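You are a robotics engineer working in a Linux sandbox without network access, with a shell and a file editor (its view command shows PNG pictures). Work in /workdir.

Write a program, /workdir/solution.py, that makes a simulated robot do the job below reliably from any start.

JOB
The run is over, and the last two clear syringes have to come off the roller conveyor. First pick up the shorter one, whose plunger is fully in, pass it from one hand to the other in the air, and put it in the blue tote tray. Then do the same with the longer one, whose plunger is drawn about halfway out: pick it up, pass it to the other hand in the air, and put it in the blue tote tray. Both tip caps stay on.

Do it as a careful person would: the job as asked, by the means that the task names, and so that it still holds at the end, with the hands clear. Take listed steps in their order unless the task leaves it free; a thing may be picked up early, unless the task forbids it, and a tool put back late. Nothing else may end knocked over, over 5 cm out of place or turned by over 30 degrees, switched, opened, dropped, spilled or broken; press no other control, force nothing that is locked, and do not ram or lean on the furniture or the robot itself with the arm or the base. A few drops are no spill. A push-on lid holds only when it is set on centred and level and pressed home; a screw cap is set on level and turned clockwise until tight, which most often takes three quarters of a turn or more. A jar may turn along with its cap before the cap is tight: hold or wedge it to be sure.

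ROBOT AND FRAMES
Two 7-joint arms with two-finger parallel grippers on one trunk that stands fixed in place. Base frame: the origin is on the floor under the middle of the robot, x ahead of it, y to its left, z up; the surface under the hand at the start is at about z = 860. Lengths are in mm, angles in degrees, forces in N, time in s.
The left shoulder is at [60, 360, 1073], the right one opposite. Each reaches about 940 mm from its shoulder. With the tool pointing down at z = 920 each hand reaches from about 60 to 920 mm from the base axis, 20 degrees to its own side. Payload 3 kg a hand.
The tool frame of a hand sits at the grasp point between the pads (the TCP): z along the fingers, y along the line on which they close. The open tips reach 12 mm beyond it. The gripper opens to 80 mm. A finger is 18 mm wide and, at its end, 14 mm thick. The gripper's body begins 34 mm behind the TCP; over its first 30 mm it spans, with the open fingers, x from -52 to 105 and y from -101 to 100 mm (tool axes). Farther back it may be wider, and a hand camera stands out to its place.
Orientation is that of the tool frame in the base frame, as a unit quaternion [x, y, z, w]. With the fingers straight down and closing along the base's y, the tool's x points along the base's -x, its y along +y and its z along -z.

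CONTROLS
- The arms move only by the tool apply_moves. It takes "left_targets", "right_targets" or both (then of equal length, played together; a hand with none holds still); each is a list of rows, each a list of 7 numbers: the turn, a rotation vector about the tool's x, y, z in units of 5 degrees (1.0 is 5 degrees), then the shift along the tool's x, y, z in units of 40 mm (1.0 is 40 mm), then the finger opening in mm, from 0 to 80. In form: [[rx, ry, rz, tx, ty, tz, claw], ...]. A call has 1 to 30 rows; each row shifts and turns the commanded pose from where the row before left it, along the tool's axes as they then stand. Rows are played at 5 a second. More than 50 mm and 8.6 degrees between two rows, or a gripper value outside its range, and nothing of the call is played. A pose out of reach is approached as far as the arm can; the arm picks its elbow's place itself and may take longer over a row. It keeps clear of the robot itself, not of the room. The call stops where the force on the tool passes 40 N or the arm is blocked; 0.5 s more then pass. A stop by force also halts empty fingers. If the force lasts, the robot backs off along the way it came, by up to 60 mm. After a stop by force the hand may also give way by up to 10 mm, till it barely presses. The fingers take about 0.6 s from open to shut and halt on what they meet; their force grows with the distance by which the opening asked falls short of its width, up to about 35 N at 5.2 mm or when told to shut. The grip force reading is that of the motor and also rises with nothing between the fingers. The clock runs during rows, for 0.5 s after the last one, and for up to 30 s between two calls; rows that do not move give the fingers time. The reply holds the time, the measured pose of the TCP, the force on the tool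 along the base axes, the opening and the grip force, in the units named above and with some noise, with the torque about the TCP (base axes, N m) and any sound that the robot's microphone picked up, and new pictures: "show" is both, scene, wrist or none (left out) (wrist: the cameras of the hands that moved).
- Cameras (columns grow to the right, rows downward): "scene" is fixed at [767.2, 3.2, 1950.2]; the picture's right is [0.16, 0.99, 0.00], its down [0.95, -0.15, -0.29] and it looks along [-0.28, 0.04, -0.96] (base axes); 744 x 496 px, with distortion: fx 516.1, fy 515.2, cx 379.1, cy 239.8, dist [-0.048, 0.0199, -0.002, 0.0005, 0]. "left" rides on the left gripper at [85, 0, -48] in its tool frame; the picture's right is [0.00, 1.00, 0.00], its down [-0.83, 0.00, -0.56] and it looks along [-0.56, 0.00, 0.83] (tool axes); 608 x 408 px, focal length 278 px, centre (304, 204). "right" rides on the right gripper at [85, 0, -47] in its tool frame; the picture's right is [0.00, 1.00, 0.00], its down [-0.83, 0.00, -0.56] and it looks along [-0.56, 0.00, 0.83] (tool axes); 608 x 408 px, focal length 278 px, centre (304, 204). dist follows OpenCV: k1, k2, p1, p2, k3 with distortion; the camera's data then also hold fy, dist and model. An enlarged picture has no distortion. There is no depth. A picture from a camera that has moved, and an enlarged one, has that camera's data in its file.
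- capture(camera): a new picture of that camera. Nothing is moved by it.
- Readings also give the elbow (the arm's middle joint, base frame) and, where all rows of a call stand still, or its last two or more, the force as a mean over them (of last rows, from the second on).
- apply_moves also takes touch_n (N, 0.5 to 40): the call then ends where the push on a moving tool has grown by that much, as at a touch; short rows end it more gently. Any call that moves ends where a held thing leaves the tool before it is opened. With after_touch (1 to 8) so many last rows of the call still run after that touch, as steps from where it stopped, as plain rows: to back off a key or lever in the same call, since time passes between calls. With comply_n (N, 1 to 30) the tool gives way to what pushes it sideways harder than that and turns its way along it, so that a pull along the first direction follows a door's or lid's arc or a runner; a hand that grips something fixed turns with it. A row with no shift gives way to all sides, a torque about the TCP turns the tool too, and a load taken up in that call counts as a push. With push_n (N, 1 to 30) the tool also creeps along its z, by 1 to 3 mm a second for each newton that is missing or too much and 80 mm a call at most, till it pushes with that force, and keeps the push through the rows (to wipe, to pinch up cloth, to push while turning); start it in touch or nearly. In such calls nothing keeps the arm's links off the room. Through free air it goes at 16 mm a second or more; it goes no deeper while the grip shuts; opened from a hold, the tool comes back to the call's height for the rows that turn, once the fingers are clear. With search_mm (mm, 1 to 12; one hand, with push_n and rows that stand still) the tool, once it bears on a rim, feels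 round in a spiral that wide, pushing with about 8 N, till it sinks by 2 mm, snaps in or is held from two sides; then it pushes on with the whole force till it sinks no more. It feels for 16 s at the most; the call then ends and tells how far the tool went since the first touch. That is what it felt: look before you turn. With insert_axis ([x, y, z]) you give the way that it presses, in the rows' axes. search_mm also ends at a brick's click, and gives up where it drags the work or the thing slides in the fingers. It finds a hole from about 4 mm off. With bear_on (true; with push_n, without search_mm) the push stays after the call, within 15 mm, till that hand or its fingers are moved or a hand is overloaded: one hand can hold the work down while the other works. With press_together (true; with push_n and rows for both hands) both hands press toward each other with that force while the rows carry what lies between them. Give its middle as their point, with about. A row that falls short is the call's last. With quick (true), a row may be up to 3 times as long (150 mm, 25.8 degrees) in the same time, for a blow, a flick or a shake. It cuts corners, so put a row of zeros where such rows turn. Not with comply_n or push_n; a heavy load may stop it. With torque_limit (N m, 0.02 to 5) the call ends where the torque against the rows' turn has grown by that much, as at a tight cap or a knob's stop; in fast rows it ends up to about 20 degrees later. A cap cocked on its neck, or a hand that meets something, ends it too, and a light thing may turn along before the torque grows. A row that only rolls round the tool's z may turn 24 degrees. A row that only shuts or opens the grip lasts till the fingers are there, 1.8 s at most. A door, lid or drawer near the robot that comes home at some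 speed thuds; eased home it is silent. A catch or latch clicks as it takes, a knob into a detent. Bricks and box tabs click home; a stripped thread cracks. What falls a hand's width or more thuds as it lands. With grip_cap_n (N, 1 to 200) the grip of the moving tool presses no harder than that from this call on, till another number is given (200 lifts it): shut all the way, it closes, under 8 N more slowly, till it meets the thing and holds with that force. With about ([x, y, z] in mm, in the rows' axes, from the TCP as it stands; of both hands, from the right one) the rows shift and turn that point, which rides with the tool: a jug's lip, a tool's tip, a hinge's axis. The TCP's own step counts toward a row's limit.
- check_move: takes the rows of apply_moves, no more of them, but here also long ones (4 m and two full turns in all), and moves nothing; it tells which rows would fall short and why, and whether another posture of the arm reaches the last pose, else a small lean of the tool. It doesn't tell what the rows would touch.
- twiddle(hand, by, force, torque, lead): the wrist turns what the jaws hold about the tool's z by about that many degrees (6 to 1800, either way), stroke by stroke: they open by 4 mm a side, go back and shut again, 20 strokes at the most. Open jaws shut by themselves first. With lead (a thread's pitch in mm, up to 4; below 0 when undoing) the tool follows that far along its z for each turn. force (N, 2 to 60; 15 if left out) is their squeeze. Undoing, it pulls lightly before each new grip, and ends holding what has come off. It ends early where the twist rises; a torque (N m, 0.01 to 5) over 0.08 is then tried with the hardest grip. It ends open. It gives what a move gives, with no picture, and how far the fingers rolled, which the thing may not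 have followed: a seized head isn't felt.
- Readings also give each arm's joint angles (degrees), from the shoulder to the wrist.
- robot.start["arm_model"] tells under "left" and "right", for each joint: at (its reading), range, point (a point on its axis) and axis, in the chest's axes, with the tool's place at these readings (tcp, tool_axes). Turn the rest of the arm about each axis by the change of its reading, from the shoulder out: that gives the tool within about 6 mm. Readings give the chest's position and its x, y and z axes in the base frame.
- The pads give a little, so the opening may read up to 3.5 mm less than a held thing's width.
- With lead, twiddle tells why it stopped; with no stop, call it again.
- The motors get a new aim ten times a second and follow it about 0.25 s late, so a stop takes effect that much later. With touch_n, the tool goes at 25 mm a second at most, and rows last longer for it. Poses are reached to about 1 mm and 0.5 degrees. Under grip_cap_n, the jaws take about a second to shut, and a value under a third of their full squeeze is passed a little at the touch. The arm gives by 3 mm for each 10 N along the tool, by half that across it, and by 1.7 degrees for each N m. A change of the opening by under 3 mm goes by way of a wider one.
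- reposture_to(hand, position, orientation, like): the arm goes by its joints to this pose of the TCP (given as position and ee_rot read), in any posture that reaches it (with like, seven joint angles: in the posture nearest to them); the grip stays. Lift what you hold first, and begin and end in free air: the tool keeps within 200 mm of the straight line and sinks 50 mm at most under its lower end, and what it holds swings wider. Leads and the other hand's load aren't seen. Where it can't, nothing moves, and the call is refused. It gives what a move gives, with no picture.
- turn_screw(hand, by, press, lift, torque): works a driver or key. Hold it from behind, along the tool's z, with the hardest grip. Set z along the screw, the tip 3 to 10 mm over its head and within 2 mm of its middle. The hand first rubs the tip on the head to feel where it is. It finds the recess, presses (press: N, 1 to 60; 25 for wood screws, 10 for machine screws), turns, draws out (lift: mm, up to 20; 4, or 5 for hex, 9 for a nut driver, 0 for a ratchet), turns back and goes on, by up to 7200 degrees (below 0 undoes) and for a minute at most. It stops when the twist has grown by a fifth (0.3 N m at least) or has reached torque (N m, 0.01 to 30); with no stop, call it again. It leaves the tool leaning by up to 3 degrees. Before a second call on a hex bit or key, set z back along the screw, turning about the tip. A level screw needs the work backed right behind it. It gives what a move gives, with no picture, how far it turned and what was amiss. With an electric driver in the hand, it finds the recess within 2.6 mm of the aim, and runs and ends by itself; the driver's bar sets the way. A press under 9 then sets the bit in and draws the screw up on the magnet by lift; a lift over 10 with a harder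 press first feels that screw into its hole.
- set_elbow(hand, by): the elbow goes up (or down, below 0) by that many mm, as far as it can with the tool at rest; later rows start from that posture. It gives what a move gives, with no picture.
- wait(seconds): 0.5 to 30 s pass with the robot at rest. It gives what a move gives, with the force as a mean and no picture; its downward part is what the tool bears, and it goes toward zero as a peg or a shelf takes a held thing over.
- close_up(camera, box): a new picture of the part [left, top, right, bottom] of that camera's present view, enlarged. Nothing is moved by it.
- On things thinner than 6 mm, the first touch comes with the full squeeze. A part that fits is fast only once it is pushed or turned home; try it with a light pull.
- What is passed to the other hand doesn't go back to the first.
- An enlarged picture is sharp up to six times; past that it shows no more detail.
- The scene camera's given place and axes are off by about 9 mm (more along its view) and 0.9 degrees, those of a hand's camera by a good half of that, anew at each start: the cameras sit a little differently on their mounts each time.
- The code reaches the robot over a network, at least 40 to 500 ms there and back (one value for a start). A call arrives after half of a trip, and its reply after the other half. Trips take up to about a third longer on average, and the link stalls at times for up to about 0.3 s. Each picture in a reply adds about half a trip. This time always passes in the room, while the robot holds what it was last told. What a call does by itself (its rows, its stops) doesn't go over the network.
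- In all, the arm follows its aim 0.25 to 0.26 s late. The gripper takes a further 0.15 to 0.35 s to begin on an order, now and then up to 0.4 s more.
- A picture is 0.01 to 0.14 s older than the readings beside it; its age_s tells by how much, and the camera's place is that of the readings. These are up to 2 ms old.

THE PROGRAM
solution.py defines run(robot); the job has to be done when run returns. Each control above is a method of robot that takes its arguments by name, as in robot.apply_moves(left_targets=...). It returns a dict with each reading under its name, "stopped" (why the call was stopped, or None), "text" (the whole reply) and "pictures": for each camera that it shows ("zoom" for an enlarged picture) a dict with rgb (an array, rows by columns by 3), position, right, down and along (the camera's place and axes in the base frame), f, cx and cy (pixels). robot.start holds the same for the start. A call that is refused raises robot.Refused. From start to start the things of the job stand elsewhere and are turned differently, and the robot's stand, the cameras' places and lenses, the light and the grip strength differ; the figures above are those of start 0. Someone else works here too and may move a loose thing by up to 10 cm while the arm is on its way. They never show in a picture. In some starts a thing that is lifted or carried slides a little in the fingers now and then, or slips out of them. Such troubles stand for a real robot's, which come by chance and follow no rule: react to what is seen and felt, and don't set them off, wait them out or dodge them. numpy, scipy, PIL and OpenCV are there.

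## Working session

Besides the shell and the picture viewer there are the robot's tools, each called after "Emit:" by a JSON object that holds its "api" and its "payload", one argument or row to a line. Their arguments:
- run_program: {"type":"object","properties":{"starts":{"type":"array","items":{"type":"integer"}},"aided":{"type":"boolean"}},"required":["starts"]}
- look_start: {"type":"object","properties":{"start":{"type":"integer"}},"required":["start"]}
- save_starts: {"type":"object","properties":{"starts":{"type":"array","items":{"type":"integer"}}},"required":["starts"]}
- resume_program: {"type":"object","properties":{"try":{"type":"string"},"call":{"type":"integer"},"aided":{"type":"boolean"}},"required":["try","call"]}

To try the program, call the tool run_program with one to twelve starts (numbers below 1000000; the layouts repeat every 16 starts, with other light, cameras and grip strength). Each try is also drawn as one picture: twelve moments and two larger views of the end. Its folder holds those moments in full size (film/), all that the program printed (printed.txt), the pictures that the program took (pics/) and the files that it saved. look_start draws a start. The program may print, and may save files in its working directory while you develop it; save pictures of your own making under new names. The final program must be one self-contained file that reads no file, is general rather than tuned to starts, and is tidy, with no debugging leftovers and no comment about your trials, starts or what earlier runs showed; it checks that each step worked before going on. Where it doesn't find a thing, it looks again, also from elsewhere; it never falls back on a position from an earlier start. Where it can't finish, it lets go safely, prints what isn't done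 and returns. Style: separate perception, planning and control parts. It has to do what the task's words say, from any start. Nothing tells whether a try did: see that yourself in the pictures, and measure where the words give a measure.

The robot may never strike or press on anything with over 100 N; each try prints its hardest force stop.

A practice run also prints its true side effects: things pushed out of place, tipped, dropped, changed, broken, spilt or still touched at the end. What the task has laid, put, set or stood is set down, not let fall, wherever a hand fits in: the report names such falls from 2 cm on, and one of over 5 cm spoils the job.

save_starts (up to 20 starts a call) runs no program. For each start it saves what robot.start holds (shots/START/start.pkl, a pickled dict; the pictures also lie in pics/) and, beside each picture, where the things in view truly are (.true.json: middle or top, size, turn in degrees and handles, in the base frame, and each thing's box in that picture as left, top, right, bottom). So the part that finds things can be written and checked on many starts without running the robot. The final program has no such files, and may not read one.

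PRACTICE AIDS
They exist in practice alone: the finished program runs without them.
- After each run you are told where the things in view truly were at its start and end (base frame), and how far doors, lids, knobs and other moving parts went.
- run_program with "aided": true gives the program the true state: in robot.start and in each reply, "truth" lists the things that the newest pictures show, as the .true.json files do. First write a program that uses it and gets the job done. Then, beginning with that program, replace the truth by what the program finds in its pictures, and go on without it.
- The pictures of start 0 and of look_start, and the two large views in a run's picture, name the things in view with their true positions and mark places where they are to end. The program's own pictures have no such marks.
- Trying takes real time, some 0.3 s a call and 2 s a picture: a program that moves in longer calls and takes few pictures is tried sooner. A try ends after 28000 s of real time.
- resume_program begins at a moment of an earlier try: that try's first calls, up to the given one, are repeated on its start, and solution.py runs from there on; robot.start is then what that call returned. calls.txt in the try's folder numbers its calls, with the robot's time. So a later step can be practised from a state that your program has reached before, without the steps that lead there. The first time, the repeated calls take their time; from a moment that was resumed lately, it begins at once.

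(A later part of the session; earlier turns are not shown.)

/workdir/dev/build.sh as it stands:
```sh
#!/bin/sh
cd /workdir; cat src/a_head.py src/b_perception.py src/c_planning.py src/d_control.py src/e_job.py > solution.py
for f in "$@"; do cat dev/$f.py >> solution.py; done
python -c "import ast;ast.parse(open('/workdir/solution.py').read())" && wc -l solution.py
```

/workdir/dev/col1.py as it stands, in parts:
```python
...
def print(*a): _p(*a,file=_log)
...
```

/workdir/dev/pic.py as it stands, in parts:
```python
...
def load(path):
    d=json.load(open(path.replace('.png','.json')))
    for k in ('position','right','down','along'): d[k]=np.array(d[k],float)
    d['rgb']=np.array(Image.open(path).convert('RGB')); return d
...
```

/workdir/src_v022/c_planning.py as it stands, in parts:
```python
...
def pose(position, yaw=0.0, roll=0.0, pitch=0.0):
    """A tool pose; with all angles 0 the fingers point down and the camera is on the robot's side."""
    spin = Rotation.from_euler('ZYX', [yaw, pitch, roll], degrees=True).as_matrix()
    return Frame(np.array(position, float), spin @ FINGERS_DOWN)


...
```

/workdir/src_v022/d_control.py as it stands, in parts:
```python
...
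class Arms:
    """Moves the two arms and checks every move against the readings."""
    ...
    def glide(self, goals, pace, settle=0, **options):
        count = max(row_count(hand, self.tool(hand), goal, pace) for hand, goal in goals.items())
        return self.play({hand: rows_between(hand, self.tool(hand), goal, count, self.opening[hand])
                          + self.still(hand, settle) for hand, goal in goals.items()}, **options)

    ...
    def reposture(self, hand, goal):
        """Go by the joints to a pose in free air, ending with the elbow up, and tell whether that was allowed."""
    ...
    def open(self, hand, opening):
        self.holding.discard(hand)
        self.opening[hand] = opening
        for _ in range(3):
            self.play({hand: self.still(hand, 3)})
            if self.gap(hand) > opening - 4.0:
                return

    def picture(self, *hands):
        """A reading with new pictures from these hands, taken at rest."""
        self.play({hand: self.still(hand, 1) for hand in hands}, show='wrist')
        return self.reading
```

Emit:
{"api": "run_program", "payload": {
  "starts": [125,126,127,128,129,134],
  "aided": true
}}

```text
start 125: the program ran to its end; ended at 201 s after 83 calls; force stops 0; side effects: none; picture: runs/025_start125/film.png
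truly, at the start (base frame, mm): syringe middle [699.0, -316.0, 890.0], turned 45.0 degrees; blue tote tray middle [610.0, -56.0, 883.0], turned 128.0 degrees; syringe middle [588.0, -429.0, 890.0], turned -135.0 degrees; tip cap middle [653.0, -269.0, 891.0], turned 45.0 degrees; tip cap middle [541.0, -383.0, 890.0], turned -135.0 degrees; conveyor emergency stop middle [751.0, 197.0, 951.0], slid to 0.0 (shut 0.0, open 8.0); syringe plunger middle [714.0, -331.0, 890.0], slid to -0.0 (shut 0.0, open 66.0); roller chain middle [571.0, -434.0, 879.0], slid to -0.0 (shut -4.0, open 36.0); syringe plunger middle [628.0, -469.0, 890.0], slid to 35.0 (shut 0.0, open 66.0); speed dial middle [808.0, 158.0, 933.0], turned to 50.0 degrees (shut 0.0, open 100.0); batch card middle [713.0, 83.0, 860.0], turned 139.0 degrees; kitchen scale middle [675.0, 350.0, 869.0], turned 135.0 degrees; line main switch middle [816.0, 262.0, 932.0], turned to 90.0 degrees (shut 0.0, open 90.0); counter zero button middle [857.0, 229.0, 929.0], slid to -0.0 (shut 0.0, open 4.0)
truly, at the end (base frame, mm): syringe middle [634.0, -69.0, 875.0], turned -50.0 degrees; blue tote tray middle [610.0, -56.0, 883.0], turned 128.0 degrees; syringe middle [579.0, -29.0, 875.0], turned 129.0 degrees; roller chain middle [571.0, -434.0, 879.0], slid to 0.0 (shut -4.0, open 36.0); kitchen scale tare button middle [697.0, 450.0, 879.0], slid to -0.0 (shut 0.0, open 2.0); kitchen scale middle [675.0, 350.0, 869.0], turned 135.0 degrees
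truly, parts that move: conveyor emergency stop slides from 0 (shut) to 8 (open) mm: 0 at the start, 0 to 0 on the way, 0 at the end; syringe plunger slides from 0 (shut) to 66 (open) mm: -0 at the start, -0 to 35 on the way, 0 at the end; roller chain slides from -4 (shut) to 36 (open) mm: -0 at the start, -0 to -0 on the way, 0 at the end; speed dial turns from 0 (shut) to 100 (open) degrees: 50 at the start, 50 to 50 on the way, 50 at the end; line main switch turns from 0 (shut) to 90 (open) degrees: 90 at the start, 90 to 90 on the way, 90 at the end; counter zero button slides from 0 (shut) to 4 (open) mm: -0 at the start, -0 to -0 on the way, -0 at the end; kitchen scale tare button slides from 0 (shut) to 2 (open) mm: -0 at the start, -0 to -0 on the way, -0 at the end; jog button slides from 0 (shut) to 4 (open) mm: -0 at the start, -0 to -0 on the way, -0 at the end
The shorter syringe is in the tray, with its cap on.
The longer syringe is in the tray, with its cap on.

start 126: the program ran to its end; ended at 208 s after 83 calls; force stops 0; side effects: none; picture: runs/025_start126/film.png
truly, at the start (base frame, mm): syringe middle [664.0, -351.0, 890.0], turned 45.0 degrees; blue tote tray middle [348.0, 177.0, 882.0], turned 88.0 degrees; syringe middle [553.0, -465.0, 890.0], turned -135.0 degrees; conveyor emergency stop middle [716.0, 161.0, 951.0], slid to 0.0 (shut 0.0, open 8.0); kitchen scale tare button middle [662.0, 414.0, 879.0], slid to -0.0 (shut 0.0, open 2.0); speed dial middle [773.0, 122.0, 933.0], turned to 50.0 degrees (shut 0.0, open 100.0); kitchen scale middle [640.0, 315.0, 869.0], turned 135.0 degrees; batch card middle [696.0, -17.0, 860.0], turned 139.0 degrees; line main switch middle [781.0, 226.0, 932.0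], turned to 90.0 degrees (shut 0.0, open 90.0)
truly, at the end (base frame, mm): syringe middle [355.0, 152.0, 875.0], turned -91.0 degrees; blue tote tray middle [348.0, 177.0, 882.0], turned 88.0 degrees; syringe middle [340.0, 210.0, 875.0], turned 88.0 degrees; roller chain middle [535.0, -470.0, 879.0], slid to -0.0 (shut -4.0, open 36.0); kitchen scale tare button middle [662.0, 414.0, 879.0], slid to -0.0 (shut 0.0, open 2.0); syringe plunger middle [396.0, 209.0, 878.0], slid to 35.0 (shut 0.0, open 66.0); kitchen scale middle [640.0, 315.0, 869.0], turned 135.0 degrees; tip cap middle [274.0, 210.0, 872.0], turned 88.0 degrees
truly, parts that move: conveyor emergency stop slides from 0 (shut) to 8 (open) mm: 0 at the start, 0 to 0 on the way, 0 at the end; kitchen scale tare button slides from 0 (shut) to 2 (open) mm: -0 at the start, -0 to -0 on the way, -0 at the end; speed dial turns from 0 (shut) to 100 (open) degrees: 50 at the start, 50 to 50 on the way, 50 at the end; line main switch turns from 0 (shut) to 90 (open) degrees: 90 at the start, 90 to 90 on the way, 90 at the end; roller chain slides from -4 (shut) to 36 (open) mm: -0 at the start, -0 to -0 on the way, -0 at the end; syringe plunger slides from 0 (shut) to 66 (open) mm: 35 at the start, -0 to 35 on the way, 35 at the end; conveyor start button slides from 0 (shut) to 4 (open) mm: -0 at the start, -0 to -0 on the way, -0 at the end; counter zero button slides from 0 (shut) to 4 (open) mm: -0 at the start, -0 to -0 on the way, -0 at the end
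The shorter syringe is in the tray, with its cap on.
The longer syringe is in the tray, with its cap on.

start 127: the program ran to its end; ended at 198 s after 82 calls; force stops 0; side effects: none; picture: runs/025_start127/film.png
truly, at the start (base frame, mm): syringe middle [735.0, -281.0, 890.0], turned 45.0 degrees; blue tote tray middle [361.0, 269.0, 882.0], turned -127.0 degrees; syringe middle [623.0, -394.0, 890.0], turned -135.0 degrees; batch card middle [602.0, 218.0, 860.0], turned 139.0 degrees; conveyor emergency stop middle [786.0, 232.0, 951.0], slid to 0.0 (shut 0.0, open 8.0)
truly, at the end (base frame, mm): syringe middle [350.0, 239.0, 875.0], turned -125.0 degrees; blue tote tray middle [361.0, 269.0, 882.0], turned -127.0 degrees; syringe middle [372.0, 295.0, 875.0], turned 53.0 degrees; tip cap middle [319.0, 334.0, 872.0], turned 53.0 degrees; roller chain middle [606.0, -399.0, 879.0], slid to -0.0 (shut -4.0, open 36.0); syringe plunger middle [417.0, 262.0, 878.0], slid to 35.0 (shut 0.0, open 66.0); tip cap middle [297.0, 278.0, 872.0], turned -125.0 degrees; syringe plunger middle [367.0, 226.0, 876.0], slid to 0.0 (shut 0.0, open 66.0)
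truly, parts that move: conveyor emergency stop slides from 0 (shut) to 8 (open) mm: 0 at the start, 0 to 0 on the way, 0 at the end; roller chain slides from -4 (shut) to 36 (open) mm: -0 at the start, -0 to -0 on the way, -0 at the end; syringe plunger slides from 0 (shut) to 66 (open) mm: 35 at the start, -0 to 35 on the way, 0 at the end; syringe box lid turns from 0 (shut) to 125 (open) degrees: 110.2 at the start, 110.2 to 110.2 on the way, 110.2 at the end; speed dial turns from 0 (shut) to 100 (open) degrees: 50 at the start, 50 to 50 on the way, 50 at the end; kitchen scale tare button slides from 0 (shut) to 2 (open) mm: -0 at the start, -0 to -0 on the way, -0 at the end; line main switch turns from 0 (shut) to 90 (open) degrees: 90 at the start, 90 to 90 on the way, 90 at the end
The shorter syringe is in the tray, with its cap on.
The longer syringe is in the tray, with its cap on.

start 128: the program ran to its end; ended at 200 s after 84 calls; force stops 0; side effects: none; picture: runs/025_start128/film.png
truly, at the start (base frame, mm): syringe middle [735.0, -281.0, 890.0], turned 45.0 degrees; blue tote tray middle [479.0, 257.0, 883.0], turned 58.0 degrees; syringe middle [623.0, -394.0, 890.0], turned -135.0 degrees; batch card middle [658.0, 162.0, 860.0], turned 139.0 degrees; tip cap middle [688.0, -234.0, 891.0], turned 45.0 degrees; conveyor emergency stop middle [786.0, 232.0, 951.0], slid to 0.0 (shut 0.0, open 8.0)
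truly, at the end (base frame, mm): syringe middle [472.0, 231.0, 875.0], turned -121.0 degrees; blue tote tray middle [479.0, 257.0, 883.0], turned 58.0 degrees; syringe middle [489.0, 286.0, 875.0], turned 57.0 degrees; tip cap middle [434.0, 322.0, 872.0], turned 57.0 degrees; roller chain middle [606.0, -399.0, 879.0], slid to -0.0 (shut -4.0, open 36.0); tip cap middle [416.0, 266.0, 872.0], turned -121.0 degrees; syringe plunger middle [536.0, 256.0, 878.0], slid to 35.0 (shut 0.0, open 66.0); syringe plunger middle [489.0, 220.0, 876.0], slid to 0.0 (shut 0.0, open 66.0)
truly, parts that move: conveyor emergency stop slides from 0 (shut) to 8 (open) mm: 0 at the start, 0 to 0 on the way, 0 at the end; roller chain slides from -4 (shut) to 36 (open) mm: -0 at the start, -0 to -0 on the way, -0 at the end; syringe plunger slides from 0 (shut) to 66 (open) mm: 35 at the start, -0 to 35 on the way, 0 at the end; speed dial turns from 0 (shut) to 100 (open) degrees: 50 at the start, 50 to 50 on the way, 50 at the end; conveyor start button slides from 0 (shut) to 4 (open) mm: -0 at the start, -0 to -0 on the way, -0 at the end; conveyor stop button slides from 0 (shut) to 4 (open) mm: -0 at the start, -0 to -0 on the way, -0 at the end; jog button slides from 0 (shut) to 4 (open) mm: -0 at the start, -0 to -0 on the way, -0 at the end; line main switch turns from 0 (shut) to 90 (open) degrees: 90 at the start, 90 to 90 on the way, 90 at the end
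The shorter syringe is in the tray, with its cap on.
The longer syringe is in the tray, with its cap on.

start 129: the program ran to its end; ended at 236 s after 86 calls; force stops 0; side effects: none; picture: runs/025_start129/film.png
truly, at the start (base frame, mm): syringe middle [664.0, -351.0, 890.0], turned 45.0 degrees; blue tote tray middle [363.0, 136.0, 883.0], turned -60.0 degrees; syringe middle [553.0, -465.0, 890.0], turned -135.0 degrees; batch card middle [575.0, 104.0, 860.0], turned 139.0 degrees; conveyor emergency stop middle [716.0, 161.0, 951.0], slid to 0.0 (shut 0.0, open 8.0); kitchen scale tare button middle [662.0, 414.0, 879.0], slid to -0.0 (shut 0.0, open 2.0); kitchen scale middle [640.0, 315.0, 869.0], turned 135.0 degrees; speed dial middle [773.0, 122.0, 933.0], turned to 50.0 degrees (shut 0.0, open 100.0); tip cap middle [617.0, -305.0, 891.0], turned 45.0 degrees; line main switch middle [781.0, 226.0, 932.0], turned to 90.0 degrees (shut 0.0, open 90.0); counter zero button middle [822.0, 194.0, 929.0], slid to -0.0 (shut 0.0, open 4.0)
truly, at the end (base frame, mm): syringe middle [384.0, 121.0, 875.0], turned -58.0 degrees; blue tote tray middle [363.0, 138.0, 883.0], turned -59.0 degrees; syringe middle [347.0, 157.0, 875.0], turned 120.0 degrees; roller chain middle [535.0, -470.0, 879.0], slid to -0.0 (shut -4.0, open 36.0); kitchen scale tare button middle [662.0, 414.0, 879.0], slid to -0.0 (shut 0.0, open 2.0); kitchen scale middle [640.0, 315.0, 869.0], turned 135.0 degrees; syringe plunger middle [396.0, 184.0, 878.0], slid to 35.0 (shut 0.0, open 66.0)
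truly, parts that move: conveyor emergency stop slides from 0 (shut) to 8 (open) mm: 0 at the start, 0 to 0 on the way, 0 at the end; kitchen scale tare button slides from 0 (shut) to 2 (open) mm: -0 at the start, -0 to -0 on the way, -0 at the end; speed dial turns from 0 (shut) to 100 (open) degrees: 50 at the start, 50 to 50 on the way, 50 at the end; line main switch turns from 0 (shut) to 90 (open) degrees: 90 at the start, 90 to 90 on the way, 90 at the end; counter zero button slides from 0 (shut) to 4 (open) mm: -0 at the start, -0 to -0 on the way, -0 at the end; roller chain slides from -4 (shut) to 36 (open) mm: -0 at the start, -0 to -0 on the way, -0 at the end; syringe plunger slides from 0 (shut) to 66 (open) mm: 35 at the start, -0 to 35 on the way, 35 at the end; syringe box lid turns from 0 (shut) to 125 (open) degrees: 110.2 at the start, 110.2 to 110.2 on the way, 110.2 at the end
The shorter syringe is in the tray, with its cap on.
The longer syringe is in the tray, with its cap on.

start 134: the program ran to its end; ended at 207 s after 81 calls; force stops 0; side effects: none; picture: runs/025_start134/film.png
truly, at the start (base frame, mm): syringe middle [321.0, -668.0, 890.0], turned 0.0 degrees; blue tote tray middle [443.0, -262.0, 883.0], turned -119.0 degrees; syringe middle [163.0, -669.0, 890.0], turned -180.0 degrees; tip cap middle [321.0, -602.0, 891.0], turned 0.0 degrees; syringe plunger middle [321.0, -689.0, 890.0], slid to -0.0 (shut 0.0, open 66.0); speed dial middle [733.0, -410.0, 933.0], turned to 50.0 degrees (shut 0.0, open 100.0); conveyor emergency stop middle [720.0, -342.0, 951.0], slid to 0.0 (shut 0.0, open 8.0); tip cap middle [162.0, -603.0, 890.0], turned -180.0 degrees
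truly, at the end (base frame, mm): syringe middle [439.0, -288.0, 875.0], turned -118.0 degrees; blue tote tray middle [443.0, -262.0, 883.0], turned -119.0 degrees; syringe middle [452.0, -229.0, 875.0], turned 60.0 degrees; syringe plunger middle [458.0, -298.0, 876.0], slid to 0.0 (shut 0.0, open 66.0); tip cap middle [382.0, -256.0, 872.0], turned -118.0 degrees; syringe plunger middle [501.0, -255.0, 878.0], slid to 35.0 (shut 0.0, open 66.0); conveyor emergency stop middle [720.0, -342.0, 951.0], slid to 0.0 (shut 0.0, open 8.0); speed dial middle [733.0, -410.0, 933.0], turned to 50.0 degrees (shut 0.0, open 100.0); roller chain middle [147.0, -660.0, 879.0], slid to 0.0 (shut -4.0, open 36.0); tip cap middle [394.0, -197.0, 872.0], turned 60.0 degrees; batch card middle [580.0, -263.0, 860.0], turned 94.0 degrees
truly, parts that move: syringe plunger slides from 0 (shut) to 66 (open) mm: -0 at the start, -0 to 35 on the way, 35 at the end; speed dial turns from 0 (shut) to 100 (open) degrees: 50 at the start, 50 to 50 on the way, 50 at the end; conveyor emergency stop slides from 0 (shut) to 8 (open) mm: 0 at the start, 0 to 0 on the way, 0 at the end; roller chain slides from -4 (shut) to 36 (open) mm: -0 at the start, -0 to -0 on the way, 0 at the end; kitchen scale tare button slides from 0 (shut) to 2 (open) mm: -0 at the start, -0 to -0 on the way, -0 at the end; conveyor start button slides from 0 (shut) to 4 (open) mm: -0 at the start, -0 to -0 on the way, -0 at the end; line main switch turns from 0 (shut) to 90 (open) degrees: 90 at the start, 90 to 90 on the way, 90 at the end; counter zero button slides from 0 (shut) to 4 (open) mm: -0 at the start, -0 to -0 on the way, -0 at the end
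The shorter syringe is in the tray, with its cap on.
The longer syringe is in the tray, with its cap on.
```

```bash
cd /workdir; for d in runs/025*; do echo $d; grep -A6 "'show'" $d/log.txt | grep 'truth in' | awk '{printf "%s | ", $0}' | sed 's/   truth in //g' | cut -c1-400; echo; grep -i 'STOP\|REFUS\|HEARD\|!!' $d/log.txt | grep -v 'changed by' | cut -c1-250; done; sed 's/ J\[.*E\[[^]]*\]//' runs/025_start129/log.txt | grep -v 'truth at' | sed -n '/## lay_down/,/## transfer\|## finish/p' | cut -c1-150
```

```text
runs/025_start125
[22.1 -0.4 34.1] 45.0 90 | [23.9 -0.4 -0.5] 45.0 90 | [24.  -0.5  2.9] 92.0 94 | [-10.3  -0.3   0.5] -52.0 89 | [-10.6  -0.1   0.6] -52.0 89 | [22.   0.1 36.3] -135.0 90 | [22.4  0.4 -0.4] -135.0 90 | [23.3 -0.  -0.1] -90.0 90 | [-11.3   0.2   0.9] 129.0 91 | [-10.9  -0.5   1. ] 128.0 90 | 

runs/025_start126
[23.3  0.4 36.5] 45.0 90 | [25.2 -0.3  0.8] 44.0 90 | [24.3  0.1  0.7] 90.0 90 | [-8.2 -0.3 -0.2] -92.0 90 | [-8.4  0.2 -0.8] -92.0 90 | [22.   0.6 35.3] -135.0 90 | [21.  -0.2 -0.7] -135.0 90 | [20.7  0.1 -0.8] -90.0 90 | [-12.1  -0.    0. ] 88.0 91 | [-12.4  -0.2   0.6] 88.0 90 | 

runs/025_start127
[22.2 -1.8 32.8] 45.0 90 | [23.1 -0.1  2. ] 45.0 90 | [22.8  0.2  2.1] 90.0 89 | [-10.8   0.4  -0.5] -127.0 90 | [-10.6  -0.1  -0.6] -127.0 90 | [23.2 -1.1 35.3] -135.0 90 | [24.2  0.4 -1. ] -135.0 90 | [24.9 -0.2  3.6] -90.0 90 | [-10.1  -0.5  -0.3] 53.0 91 | [-9.6 -0.1  0.2] 53.0 91 | 

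1 apply l n17 t3.8 p[ 399.9  502.4 1191.6] g34.4 F[ 0.  -0.6  0.4] J[-22 -35   0 134   0  81 -23] E[ -42  316 1379]  STOP stopped in row 16 (right hand): the arm was blocked (forearm on something outside); the commanded pose is now the measured one 
1 apply r n17 t3.8 p[ 403.7 -475.2 1188.4] g34.3 F[0.  0.2 0. ] J[ 20 -42 -28 134 -18  84   0] E[ -73 -450 1359]  STOP stopped in row 16 (right hand): the arm was blocked (forearm on something outside); the commanded pose is now the measured one 
3 repos r n0 t6.7 p[ 402.4 -476.  1189.9] g34.3 F[ 0.3 -0.3 -0.5] J[ 19 -42 -28 134 -18  84  -1] E[ -74 -448 1360] {'hand': 'right'} STOP stopped (right hand): the arm was blocked; the commanded pose is now the measured one 
runs/025_start128
[21.9 -1.2 35. ] 45.0 90 | [24.3 -0.5 -0.2] 45.0 90 | [24.7  0.1  2.2] 92.0 93 | [-9.  -0.   0.4] -123.0 88 | [-9.2  0.2  0.6] -124.0 89 | [23.8 -0.3 34.3] -135.0 90 | [22.6 -0.2  0.6] -135.0 90 | [22.4  0.3  2.5] -90.0 90 | [-11.5  -0.4  -0. ] 57.0 89 | [-12.5   0.   -0.2] 57.0 89 | 

runs/025_start129
[23.2  2.2 34.8] 45.0 90 | [21.9 -0.   0.1] 45.0 90 | [22.2 -0.1  3.1] 92.0 93 | [-12.2   0.2   0.3] -61.0 89 | [-11.8  -0.1  -0.2] -60.0 89 | [-11.7   0.4  -0.7] -60.0 89 | [19.5  1.  36. ] -135.0 90 | [22.3  0.3  2.7] -135.0 90 | [22.6  0.5  3.3] -90.0 90 | [-10.8  -0.2  -1.8] 120.0 91 | [-11.4  -0.5  -1.6] 120.0 91 | 

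runs/025_start134
[23.1 -0.7 36.2] 0.0 90 | [20.9  0.2 -0.6] 0.0 90 | [20.7 -0.5 -1.1] 89.0 89 | [-12.2  -0.1   0.5] -120.0 89 | [-12.    0.1   0.2] -120.0 89 | [21.8  1.7 36.1] -180.0 90 | [23.7 -0.4 -0.7] 180.0 89 | [23.   0.1 -1.1] -90.0 90 | [-9.5 -0.  -0.9] 61.0 89 | [-10.1  -0.6  -1.8] 61.0 89 | 

## lay_down left
34 apply l n15 t99.5 p[ 312.4  116.9 1079.3] g17.3 F[-0.1 -0.4  0.2]   
35 apply l n1 t100.7 p[ 312.5  116.8 1079.2] g17.3 F[ 0.4  0.4 -0.2] {'show': 'wrist'}  
   truth in [-12.2   0.2   0.3] -61.0 89
   truth tray [363.0, 136.0, 883.0] -60.0
   = find_tray <T[359.1 137.5 905. ] yaw30 q0.48>
36 apply l n1 t102.4 p[ 312.   109.1 1079.9] g17.3 F[-0.1  0.1 -0.1]   
37 apply l n1 t103.5 p[ 311.8  109.1 1079.9] g17.3 F[ 0.6  0.2 -0.6] {'show': 'wrist'}  
   truth in [-11.8  -0.1  -0.2] -60.0 89
   truth tray [363.0, 136.0, 883.0] -60.0
   = find_tray <T[361.4 138.4 905. ] yaw30 q0.60>
   = refit_held <F[-11.5   0.1  -1.6] ax[-57.1  -0.3  -5.1]>
   = slot_pose <F[373.4 113.  876. ] ax[-49.4 -29.    0. ]>
38 apply l n8 t107.2 p[372.  111.  947.7] g17.3 F[0.6 0.3 0. ]   
39 apply l n1 t108.3 p[372.1 110.8 947.3] g17.3 F[-0.7 -0.7  0. ] {'show': 'wrist'}  
   truth in [-11.7   0.4  -0.7] -60.0 89
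   truth tray [363.0, 136.0, 883.0] -60.0
   = tray_is_at True
40 apply l n19 t113.4 p[375.7 112.9 891.9] g17.3 F[ 1.1  0.8 -0.2] {'touch_n': 2.5}  
41 apply l n27 t117.4 p[374.3 114.2 878.9] g17.3 F[ 0.6 -0.7  0.6] {'touch_n': 2.0} STOP stopped in row 16 (left hand): the force on the tool changed 
42 apply l n3 t119.4 p[374.3 114.2 878.9] g28.0 F[-0.4  0.3 -0.6]   
43 apply l n9 t122.1 p[371.1 112.2 984.6] g28.0 F[-0.6 -1.  -0.2]   
44 apply l n5 t124.1 p[ 315.8  111.7 1080.8] g28.0 F[ 0.2  0.9 -0.1]   
45 apply l n1 t125.2 p[ 315.9  111.8 1080.6] g28.0 F[-0.7  0.8  0.2] {'show': 'wrist'}  
   truth tray [363.0, 136.0, 883.0] -60.0
   = find_tray <T[360.7 133.9 905. ] yaw30 q0.60>
   = refit_lying <[382.4 121.3 877.2] yaw30 p2 d0 q0.89>
   = cap_is_on True
## transfer longer
## lay_down left
76 apply l n15 t208.4 p[ 290.5  144.9 1081.4] g16.8 F[ 0.2  0.2 -0.6]   
77 apply l n1 t209.6 p[ 290.6  144.7 1081.2] g16.8 F[0.5 0.3 0.5] {'show': 'wrist'}  
   truth tray [363.0, 136.0, 883.0] -60.0
   truth in [-10.8  -0.2  -1.8] 120.0 91
   = find_tray <T[361.3 139.3 905. ] yaw30 q0.61>
   = refit_held <F[-8.   0.7 -2.2] ax[-57.3   0.2  -1.9]>
   = refit_lying <[381.5 121.7 878.9] yaw30 p1 d0 q0.89>
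   = slot_pose <F[333.8 155.7 876. ] ax[-49.5 -28.9   0. ]>
78 apply l n8 t213.2 p[331.9 155.6 947.1] g16.8 F[ 0.3 -0.2  1. ]   
79 apply l n1 t214.3 p[331.9 155.7 947.4] g16.8 F[0.  0.3 0.4] {'show': 'wrist'}  
   truth tray [363.0, 136.0, 883.0] -60.0
   truth in [-11.4  -0.5  -1.6] 120.0 91
   = tray_is_at True
80 apply l n19 t219.3 p[336.9 155.9 890.8] g16.8 F[-0.4  0.   0.5] {'touch_n': 2.5}  
81 apply l n25 t223.7 p[335.5 155.5 876.3] g16.8 F[1.  0.1 0. ] {'touch_n': 2.0} STOP stopped in row 17 (left hand): the force on the tool changed by 
82 apply l n3 t225.6 p[335.5 155.5 876.3] g27.9 F[-0.5  0.8  0.7]   
83 apply l n10 t228.6 p[332.8 156.5 984.8] g27.9 F[-0.2 -1.2  0.2]   
84 apply l n5 t230.5 p[ 290.9  151.1 1079.3] g27.9 F[ 0.1  0.4 -0.2]   
85 apply l n1 t231.7 p[ 290.8  151.  1079.4] g27.9 F[-0.5 -0.8  0.4] {'show': 'wrist'}  
   truth tray [363.0, 138.0, 883.0] -59.0
   = find_tray <T[363.4 137.3 905. ] yaw31 q0.61>
   = refit_lying <[380.8 122.5 880.5] yaw30 p0 d0 q0.89>
   = cap_is_on True
   = refit_lying <[345.5 157.1 880.6] yaw29 p1 d35 q0.91>
   = cap_is_on True
## finish
```

```bash
cd /workdir; head -40 runs/025_start127/log.txt | grep -v 'truth' | cut -c1-260; grep -l 'blocked' runs/*/log.txt; grep -h 'blocked' runs/*/log.txt | cut -c1-250; python - <<'E'
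import pickle,glob
for s in range(16):
    r=pickle.load(open(f'shots/{s}/start.pkl','rb'))
    print(s,r['right_position'],r['right_joint angles'],r['right_elbow'],'|',r['left_position'],r['left_elbow'])
E
```

```text
1 apply l n17 t3.8 p[ 399.9  502.4 1191.6] g34.4 F[ 0.  -0.6  0.4] J[-22 -35   0 134   0  81 -23] E[ -42  316 1379]  STOP stopped in row 16 (right hand): the arm was blocked (forearm on something outside); the commanded pose is now the measured one 
1 apply r n17 t3.8 p[ 403.7 -475.2 1188.4] g34.3 F[0.  0.2 0. ] J[ 20 -42 -28 134 -18  84   0] E[ -73 -450 1359]  STOP stopped in row 16 (right hand): the arm was blocked (forearm on something outside); the commanded pose is now the measured one 
2 apply l n1 t4.6 p[ 399.7  502.4 1191.6] g34.4 F[ 0.4  0.5 -0.6] J[-22 -35   0 134   0  81 -23] E[ -42  316 1379] {'show': 'wrist'}  
2 apply r n1 t4.6 p[ 403.6 -475.2 1188.4] g34.3 F[-0.3  0.3  0. ] J[ 20 -42 -28 134 -18  84   0] E[ -73 -447 1358] {'show': 'wrist'}  
   = calibrate_camera [[-1.   8.6  3.1  0.   0.  -0.2] 0.60]
3 repos r n0 t6.7 p[ 402.4 -476.  1189.9] g34.3 F[ 0.3 -0.3 -0.5] J[ 19 -42 -28 134 -18  84  -1] E[ -74 -448 1360] {'hand': 'right'} STOP stopped (right hand): the arm was blocked; the commanded pose is now the measured one 
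   = calibrate_camera [[ 4.6 -1.1  8.7  0.   0.  -0.7] 0.69]
4 capture {'camera': 'scene'}
   = find_tray <T[360.4 274.5 905. ] yaw143 q0.56>
   = find_syringes [<[ 629.1 -399.6  881. ] yaw-46 p0 d33 q0.74> <[ 743.6 -289.3  877.5] yaw-46 p0 d0 q0.71>]
## transfer shorter
## locate shorter [right left] None
5 apply r n11 t19.4 p[ 735.4 -278.9 1015. ] g34.3 F[ 0.4 -0.9  0.3] J[ 26  28 -24  90  12  64  46] E[ 266 -293 1314]   
6 repos r n0 t20.9 p[ 735.4 -278.5 1015.4] g34.3 F[ 0.4 -0.4  0. ] J[11 26 -5 90  3 64 52] E[ 272 -325 1318] {'hand': 'right'}  
7 apply r n1 t21.7 p[ 735.3 -278.6 1015.1] g34.3 F[-0.8 -0.4  0.1] J[11 26 -6 90  3 64 51] E[ 272 -325 1318] {'show': 'wrist'}  
   = find_syringes [<[ 622.9 -397.3  885.2] yaw-45 p0 d34 q0.80> <[ 736.  -282.2  886. ] yaw-45 p0 d1 q0.77>]
   = refit_lying <[ 623.3 -396.6  886. ] yaw-46 p-0 d34 q0.80>
   = refit_lying <[ 735.9 -281.9  887.1] yaw-45 p-0 d0 q0.77>
   = free_stations [22.00 -12.00 40.00 -28.00]
## pick_up right <[ 735.9 -281.9  887.1] yaw-45 p-0 d0 q0.77> 22.00
8 apply r n4 t30.1 p[ 750.6 -299.3  958.5] g34.3 F[-0.4 -0.5  0.2] J[10 32 -6 91  3 58 48] E[ 295 -328 1299]   
9 apply r n8 t32.3 p[ 752.2 -295.5  922.7] g34.3 F[-0.8  0.6  0.1] J[10 35 -5 90  4 55 48] E[ 304 -322 1288] {'touch_n': 4.0}  
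10 apply r n1 t33.1 p[ 752.2 -295.5  922.6] g34.3 F[-0.8  0.4 -0.5] J[10 35 -5 91  4 55 48] E[ 304 -322 1288] {'show': 'wrist'}  
   = refit_lying <[ 735.4 -281.4  888.6] yaw-45 p-1 d0 q0.87>
11 apply r n1 t34.3 p[ 750.6 -297.5  916.9] g34.3 F[-0.9 -0.1 -0.5] J[10 35 -5 92  4 53 49] E[ 307 -324 1288]   
12 apply r n30 t38.1 p[ 750.4 -297.4  901.7] g34.3 F[ 0.2 -0.1 -0.1] J[10 36 -5 92  4 52 48] E[ 310 -327 1280] {'touch_n': 2.0} STOP stopped in row 16 (right hand): the force on the tool changed by as much as was asked; the commanded pose now lies on the row's
13 apply r n3 t40.9 p[ 750.6 -297.   901.9] g17.6 F[-1.2 -0.9 -1.3] J[ 9 36 -5 92  4 52 48] E[ 309 -328 1281] {'grip_cap_n': 4.0}  
14 apply r n4 t42.4 p[ 751.5 -297.9  914.4] g17.6 F[-0.2 -0.3 -0.4] J[ 9 35 -5 92  4 53 48] E[ 307 -327 1283]   
15 apply r n3 t43.6 p[ 761.3 -285.9  916.1] g17.6 F[-0.1  0.4 -0.2] J[10 37 -5 88  4 55 49] E[ 312 -320 1276]   
16 apply r n3 t44.9 p[ 761.2 -285.9  916.1] g17.6 F[-0.3 -0.3 -0.3] J[10 37 -5 88  4 55 49] E[ 314 -322 1277] {'grip_cap_n': 4.0}  
17 apply r n11 t47.7 p[ 761.9 -286.1  900.3] g17.7 F[ 0.5 -0.3  6.7] J[10 38 -5 89  4 53 49] E[ 316 -321 1271] {'touch_n': 20.0}  
runs/011_start12/log.txt
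runs/011_start15/log.txt
runs/012_start12/log.txt
runs/017_start0/log.txt
runs/023_start112/log.txt
runs/025_start127/log.txt
62 apply r n15 t171.1 p[ 416.4 -315.8 1153.1] g33.7 F[-1.  -0.3  0. ] J[-125   59  132  144  -13   72   25]  STOP stopped in row 12 (right hand): the arm was blocked (upper arm on something outside); the commanded pose is now the measured one 
65 apply r n16 t163.2 p[ 407.2 -411.2 1173.8] g34.3 F[-0.5  0.4  0.2] J[-122   65  132  136  -30   91   27]  STOP stopped in row 15 (right hand): the arm was blocked (upper arm on something outside); the commanded pose is now the measured one 
77 apply r n15 t191.8 p[ 416.3 -317.7 1155.1] g34.0 F[ 0.7 -0.3  0.2] J[-139   49  142  144    1   70   11] E[ -54 -524 1332]  STOP stopped in row 12 (right hand): the arm was blocked (upper arm on something outside); the commanded pose is now the me
91 apply r n5 t226.2 p[ 410.8 -378.8 1168. ] g34.0 F[0.4 0.5 0.7] J[-156   42  151  140    1   78    2] E[ -72 -458 1356]  STOP stopped in row 4 (right hand): the arm was blocked; the commanded pose is now the measured one 
35 apply r n11 t114.0 p[ -61.8 -629.7 1017.1] g34.2 F[4.7 0.  0. ] J[ -87  -48  -28  165  -24   62 -102] E[   8 -177 1338]  STOP stopped in row 11 (right hand): the arm was blocked (hand on something outside); the commanded pose is now the measured o
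1 apply l n16 t4.6 p[ 401.3  498.6 1190. ] g34.7 F[ 0.6  0.9 -1.5] J[-14 -35  -6 134  -4  81 -18] E[ -53  341 1382]  STOP stopped in row 16 (right hand): the arm was blocked (forearm on something outside); the commanded pose is now the measured one 
1 apply r n16 t4.6 p[ 401.7 -488.1 1189.7] g33.7 F[-0.3  0.7 -0.3] J[ 15 -40 -26 134 -16  84  -4] E[ -71 -434 1360]  STOP stopped in row 16 (right hand): the arm was blocked (forearm on something outside); the commanded pose is now the measured one 
1 apply l n17 t3.8 p[ 399.9  502.4 1191.6] g34.4 F[ 0.  -0.6  0.4] J[-22 -35   0 134   0  81 -23] E[ -42  316 1379]  STOP stopped in row 16 (right hand): the arm was blocked (forearm on something outside); the commanded pose is now the measured one 
1 apply r n17 t3.8 p[ 403.7 -475.2 1188.4] g34.3 F[0.  0.2 0. ] J[ 20 -42 -28 134 -18  84   0] E[ -73 -450 1359]  STOP stopped in row 16 (right hand): the arm was blocked (forearm on something outside); the commanded pose is now the measured one 
3 repos r n0 t6.7 p[ 402.4 -476.  1189.9] g34.3 F[ 0.3 -0.3 -0.5] J[ 19 -42 -28 134 -18  84  -1] E[ -74 -448 1360] {'hand': 'right'} STOP stopped (right hand): the arm was blocked; the commanded pose is now the measured one 
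0 [568.3, -2.9, 1159.7] [29.9, 10.9, 5.8, 91.4, -1.1, 77.8, 35.8] [177.7, -278.5, 1367.9] | [384.0, 441.1, 1184.7] [-85.3, 342.8, 1364.9]
1 [613.5, -41.2, 1213.4] [25.8, 15.4, 5.0, 77.3, -1.3, 87.3, 30.7] [203.1, -282.1, 1354.6] | [416.7, 414.4, 1128.9] [-57.2, 352.0, 1377.2]
2 [626.3, -289.6, 1123.2] [4.7, 2.1, 2.4, 108.2, -0.1, 69.7, 7.1] [155.8, -349.1, 1385.6] | [531.8, 239.3, 1196.2] [61.6, 348.3, 1397.2]
3 [558.1, -258.1, 1128.2] [6.3, -8.9, 5.0, 120.2, 0.8, 68.7, 10.9] [91.3, -347.9, 1395.4] | [585.3, 205.3, 1154.0] [124.1, 338.2, 1391.5]
4 [484.7, 18.5, 1188.3] [36.3, 1.0, 5.4, 100.0, -0.1, 79.0, 41.8] [126.1, -303.5, 1387.3] | [359.3, 532.1, 1137.8] [-64.3, 297.1, 1369.1]
5 [538.3, -5.9, 1209.6] [31.6, 6.2, 5.2, 90.3, -0.6, 83.5, 36.9] [157.0, -294.3, 1375.6] | [419.9, 385.3, 1217.0] [-58.2, 370.6, 1379.2]
6 [372.2, -428.6, 1164.3] [-9.3, -44.2, -2.3, 144.2, -1.7, 80.0, -10.7] [-98.5, -337.4, 1356.2] | [332.5, -45.8, 1176.1] [47.0, 343.7, 1401.1]
7 [519.1, -113.7, 1165.8] [22.2, -7.4, 5.7, 113.1, 0.8, 74.3, 27.6] [95.6, -337.1, 1394.1] | [561.7, 361.4, 1149.0] [84.5, 359.9, 1400.2]
8 [517.4, -242.3, 1162.1] [6.5, -16.0, 7.1, 122.4, 2.0, 73.5, 12.7] [52.5, -349.8, 1398.4] | [576.2, 182.7, 1156.7] [120.8, 340.2, 1392.2]
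9 [588.7, -193.3, 1140.0] [12.8, -1.2, 4.6, 109.7, 0.1, 71.5, 17.4] [131.3, -339.3, 1389.5] | [478.2, 321.3, 1139.2] [-0.5, 357.3, 1395.2]
10 [484.2, 31.9, 1125.9] [37.8, 3.2, 5.1, 106.4, -0.3, 70.4, 43.0] [134.4, -292.6, 1385.9] | [477.3, 449.6, 1204.7] [5.8, 356.3, 1394.4]
11 [484.7, 18.9, 1177.1] [37.0, 1.1, 4.8, 101.5, -0.1, 77.4, 41.8] [127.5, -299.9, 1387.3] | [409.8, 533.4, 1176.7] [-25.4, 332.3, 1386.8]
12 [513.0, -29.5, 1188.8] [31.3, -0.5, 4.8, 101.7, 0.0, 78.8, 36.1] [122.9, -313.8, 1389.0] | [339.2, 391.9, 1208.1] [-133.6, 365.1, 1338.6]
13 [459.5, -292.9, 1221.2] [3.5, -27.9, 4.7, 124.5, 2.2, 83.3, 7.4] [-14.1, -358.2, 1391.7] | [515.6, 201.4, 1167.8] [60.0, 349.9, 1399.2]
14 [527.9, 5.5, 1118.2] [32.9, 6.3, 5.3, 103.6, -0.6, 70.1, 38.4] [154.6, -287.7, 1378.9] | [350.7, 485.7, 1134.1] [-97.2, 312.2, 1354.4]
15 [566.6, 80.7, 1126.8] [37.8, 21.1, 4.0, 81.7, -1.5, 77.3, 41.9] [206.3, -238.1, 1335.4] | [443.0, 497.4, 1185.3] [-11.1, 339.5, 1392.5]
```

View /workdir/runs/025_start127/film.png

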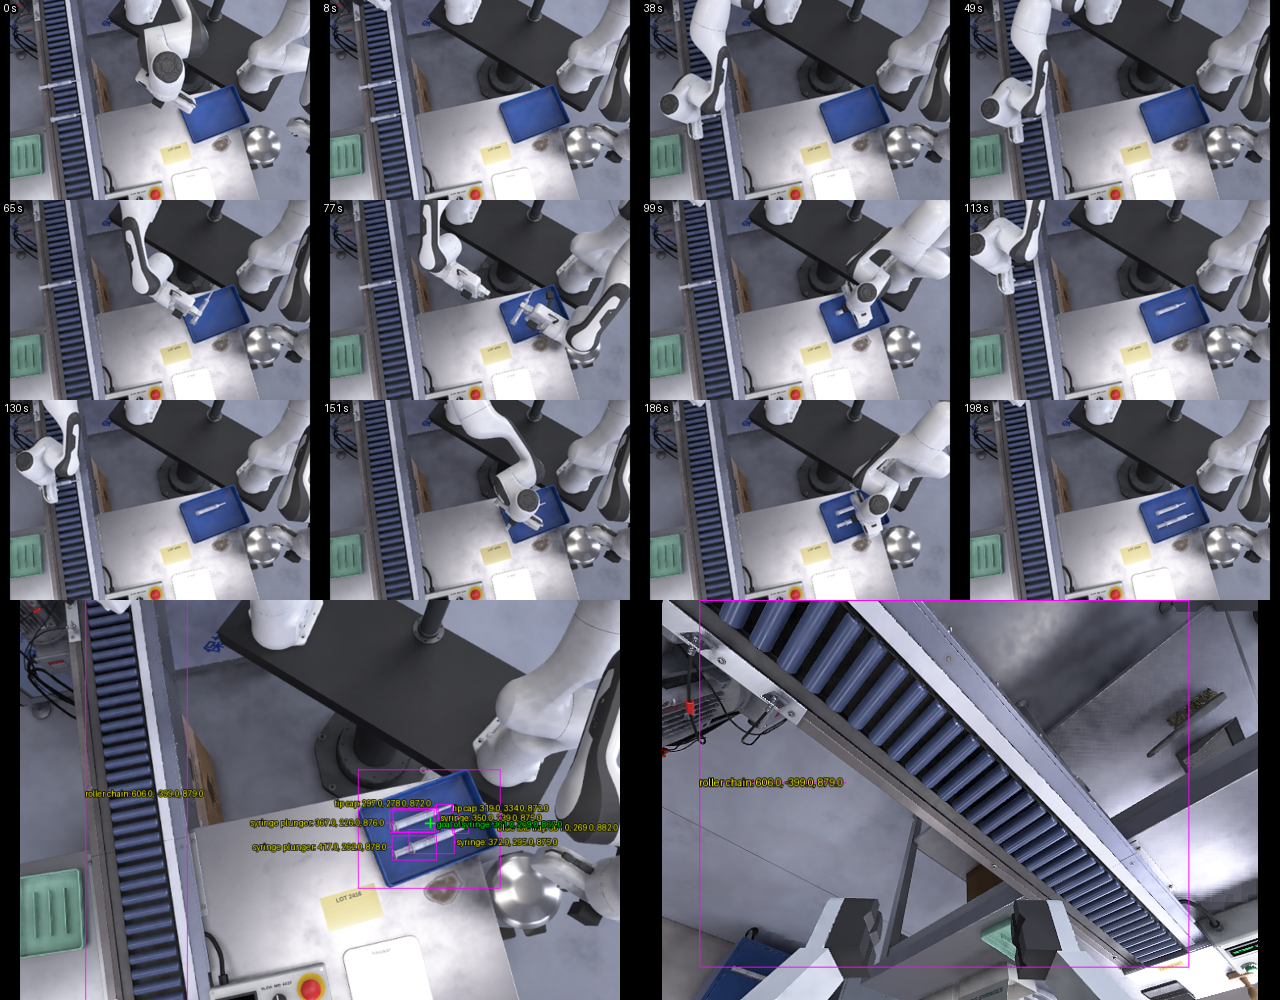

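```bash
cd /workdir; cat > dev/el.py <<'E'
import re,glob,sys,numpy as np
rows=[]
for f in sorted(sum([glob.glob(a+'/log.txt') for a in sys.argv[1:]],[])):
    for l in open(f):
        m=re.match(r'(\d+) (\w+) ([lr]) n\d+ t\S+ p\[([^]]*)\].*J\[([^]]*)\] E\[([^]]*)\](.*)',l)
        if m:
            p,J,E=(np.array(m[i].split(),float) for i in (4,5,6))
            rows.append((m[3],f[5:-8],m[1],m[2],p,J,E,'blocked' in m[7]))
for h,s in (('r',1),('l',-1)):
    R=[r for r in rows if r[0]==h]; R.sort(key=lambda r:r[6][0]+s*r[6][1]); seen=set(); n=0
    for r in R:
        k=tuple(np.round(r[4]/40))+tuple(np.round(r[6]/40))
        if k in seen: continue
        seen.add(k); n+=1
        if n>int(22 if h=='r' else 8): break
        print(h,r[1],r[2],r[3],r[4].round().astype(int),r[5].astype(int),r[6].astype(int),int((r[6][0]+s*r[6][1])/2**.5),'BLOCKED'*r[7])
E
python dev/el.py 'runs/01[3-9]*' 'runs/02*'
```

```text
r 023_start117 1 apply [ 400 -505 1192] [ 25 -44 -35 133 -23  86   0] [ -76 -475 1346] -389 
r 023_start116 1 apply [ 399 -501 1191] [ 21 -43 -32 133 -21  85  -2] [ -75 -458 1353] -376 
r 013_start37 1 apply [ 400 -499 1189] [ 18 -42 -30 134 -19  84  -3] [ -76 -447 1358] -369 
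r 014_start4 42 repos [ 250  -90 1170] [ 54 -42   1 142   1  80  -1] [ -32 -483 1363] -364 
r 020_start5 1 apply [ 401 -500 1190] [ 11 -39 -25 134 -16  83  -7] [ -74 -418 1364] -347 
r 020_start5 2 apply [ 401 -500 1190] [ 11 -39 -25 134 -16  83  -7] [ -74 -418 1364] -347 
r 017_start9 1 apply [ 398 -501 1187] [ -2 -37 -16 135 -10  81 -13] [ -66 -379 1374] -314 
r 023_start114 1 apply [ 398 -499 1190] [ -4 -37 -14 135  -8  81 -14] [ -68 -374 1374] -312 
r 021_start6 86 apply [ 182 -702 1016] [ -28  -38  -42  155  -29   59 -130] [ -96 -340 1358] -308 
r 017_start3 1 apply [ 400 -500 1188] [ -5 -36 -13 134  -8  81 -15] [ -58 -366 1377] -299 
r 019_start3 1 apply [ 399 -500 1188] [ -5 -36 -13 135  -8  81 -15] [ -58 -366 1377] -299 
r 021_start6 94 apply [ 227 -676 1079] [ -29  -40  -30  150  -20   68 -137] [ -88 -324 1365] -291 
r 021_start6 92 repos [ 226 -676 1019] [ -30  -36  -33  156  -22   57 -137] [ -73 -335 1371] -288 
r 023_start118 1 apply [ 400 -500 1190] [-16 -35  -4 134  -3  80 -20] [ -52 -334 1380] -272 
r 014_start3 69 repos [ 400 -500 1190] [-21 -35  -1 134  -1  80 -22] [ -49 -322 1382] -262 
r 019_start8 31 repos [ 400 -500 1190] [-22 -35   0 134   0  80 -22] [ -48 -320 1380] -260 
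r 020_start0 24 repos [ 400 -500 1190] [-22 -35   0 134   0  80 -22] [ -46 -322 1382] -260 
r 015_start107 8 repos [ 405  -70 1170] [ 39 -20   1 125   0  74   0] [  31 -380 1399] -246 
r 017_start0 32 apply [ 185 -621 1015] [ -43  -49  -22  167  -19   61 -115] [ -95 -254 1342] -246 
r 016_start1 27 repos [ 405  -70 1170] [ 39 -20   1 125   0  75   0] [  33 -378 1397] -243 
r 021_start6 7 apply [ 314 -576 1030] [-35 -37  -5 159  -4  57  38] [ -46 -298 1376] -243 
r 021_start6 5 apply [ 313 -578 1009] [-35 -34  -6 161  -4  53  38] [ -34 -302 1380] -237 
l 020_start15 59 apply [ 317  300 1083] [ 54 -67 -33 160 -30  83   7] [ -57  601 1260] -465 
l 020_start15 50 apply [ 317  300 1080] [ 53 -66 -32 161 -30  83   6] [ -61  594 1263] -463 
l 020_start15 48 apply [339 344 984] [ 42 -57 -44 169 -40  65  20] [ -72  561 1292] -447 
l 015_start102 1 apply [ 398  500 1189] [ 28 -46 -36 133 -25  87   3] [ -80  488 1339] -401 
l 020_start15 57 apply [336 250 983] [ 59 -50 -42 167 -36  60  12] [   2  563 1322] -396 
l 013_start15 71 apply [ 346  341 1080] [ 18 -52 -12 160 -10  71 -23] [-119  440 1334] -395 
l 013_start46 69 apply [ 288  224 1080] [ 15 -57  14 162  12  74  18] [-160  398 1308] -394 
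l 025_start134 1 apply [ 400  500 1190] [ 27 -45 -35 133 -24  87   2] [ -75  483 1343] -394 
```

```bash
cd /workdir; cat > dev/behind.py <<'E'

def run(robot):
    a=Arms(robot)
    a.reposture('right',pose([480,-450,1190]))
    for p,yaw,pitch in (([520,-450,1200],-120,0),([520,-450,1250],-130,-30),([520,-300,1250],-130,-35),([500,-560,1250],-150,-35)):
        a.glide({'right':pose(p,yaw,0,pitch)},30); r=a.picture('right'); print(r['right_position'],r['right_elbow'],r['stopped'])
E
dev/build.sh behind
```

```text
1233 solution.py
```

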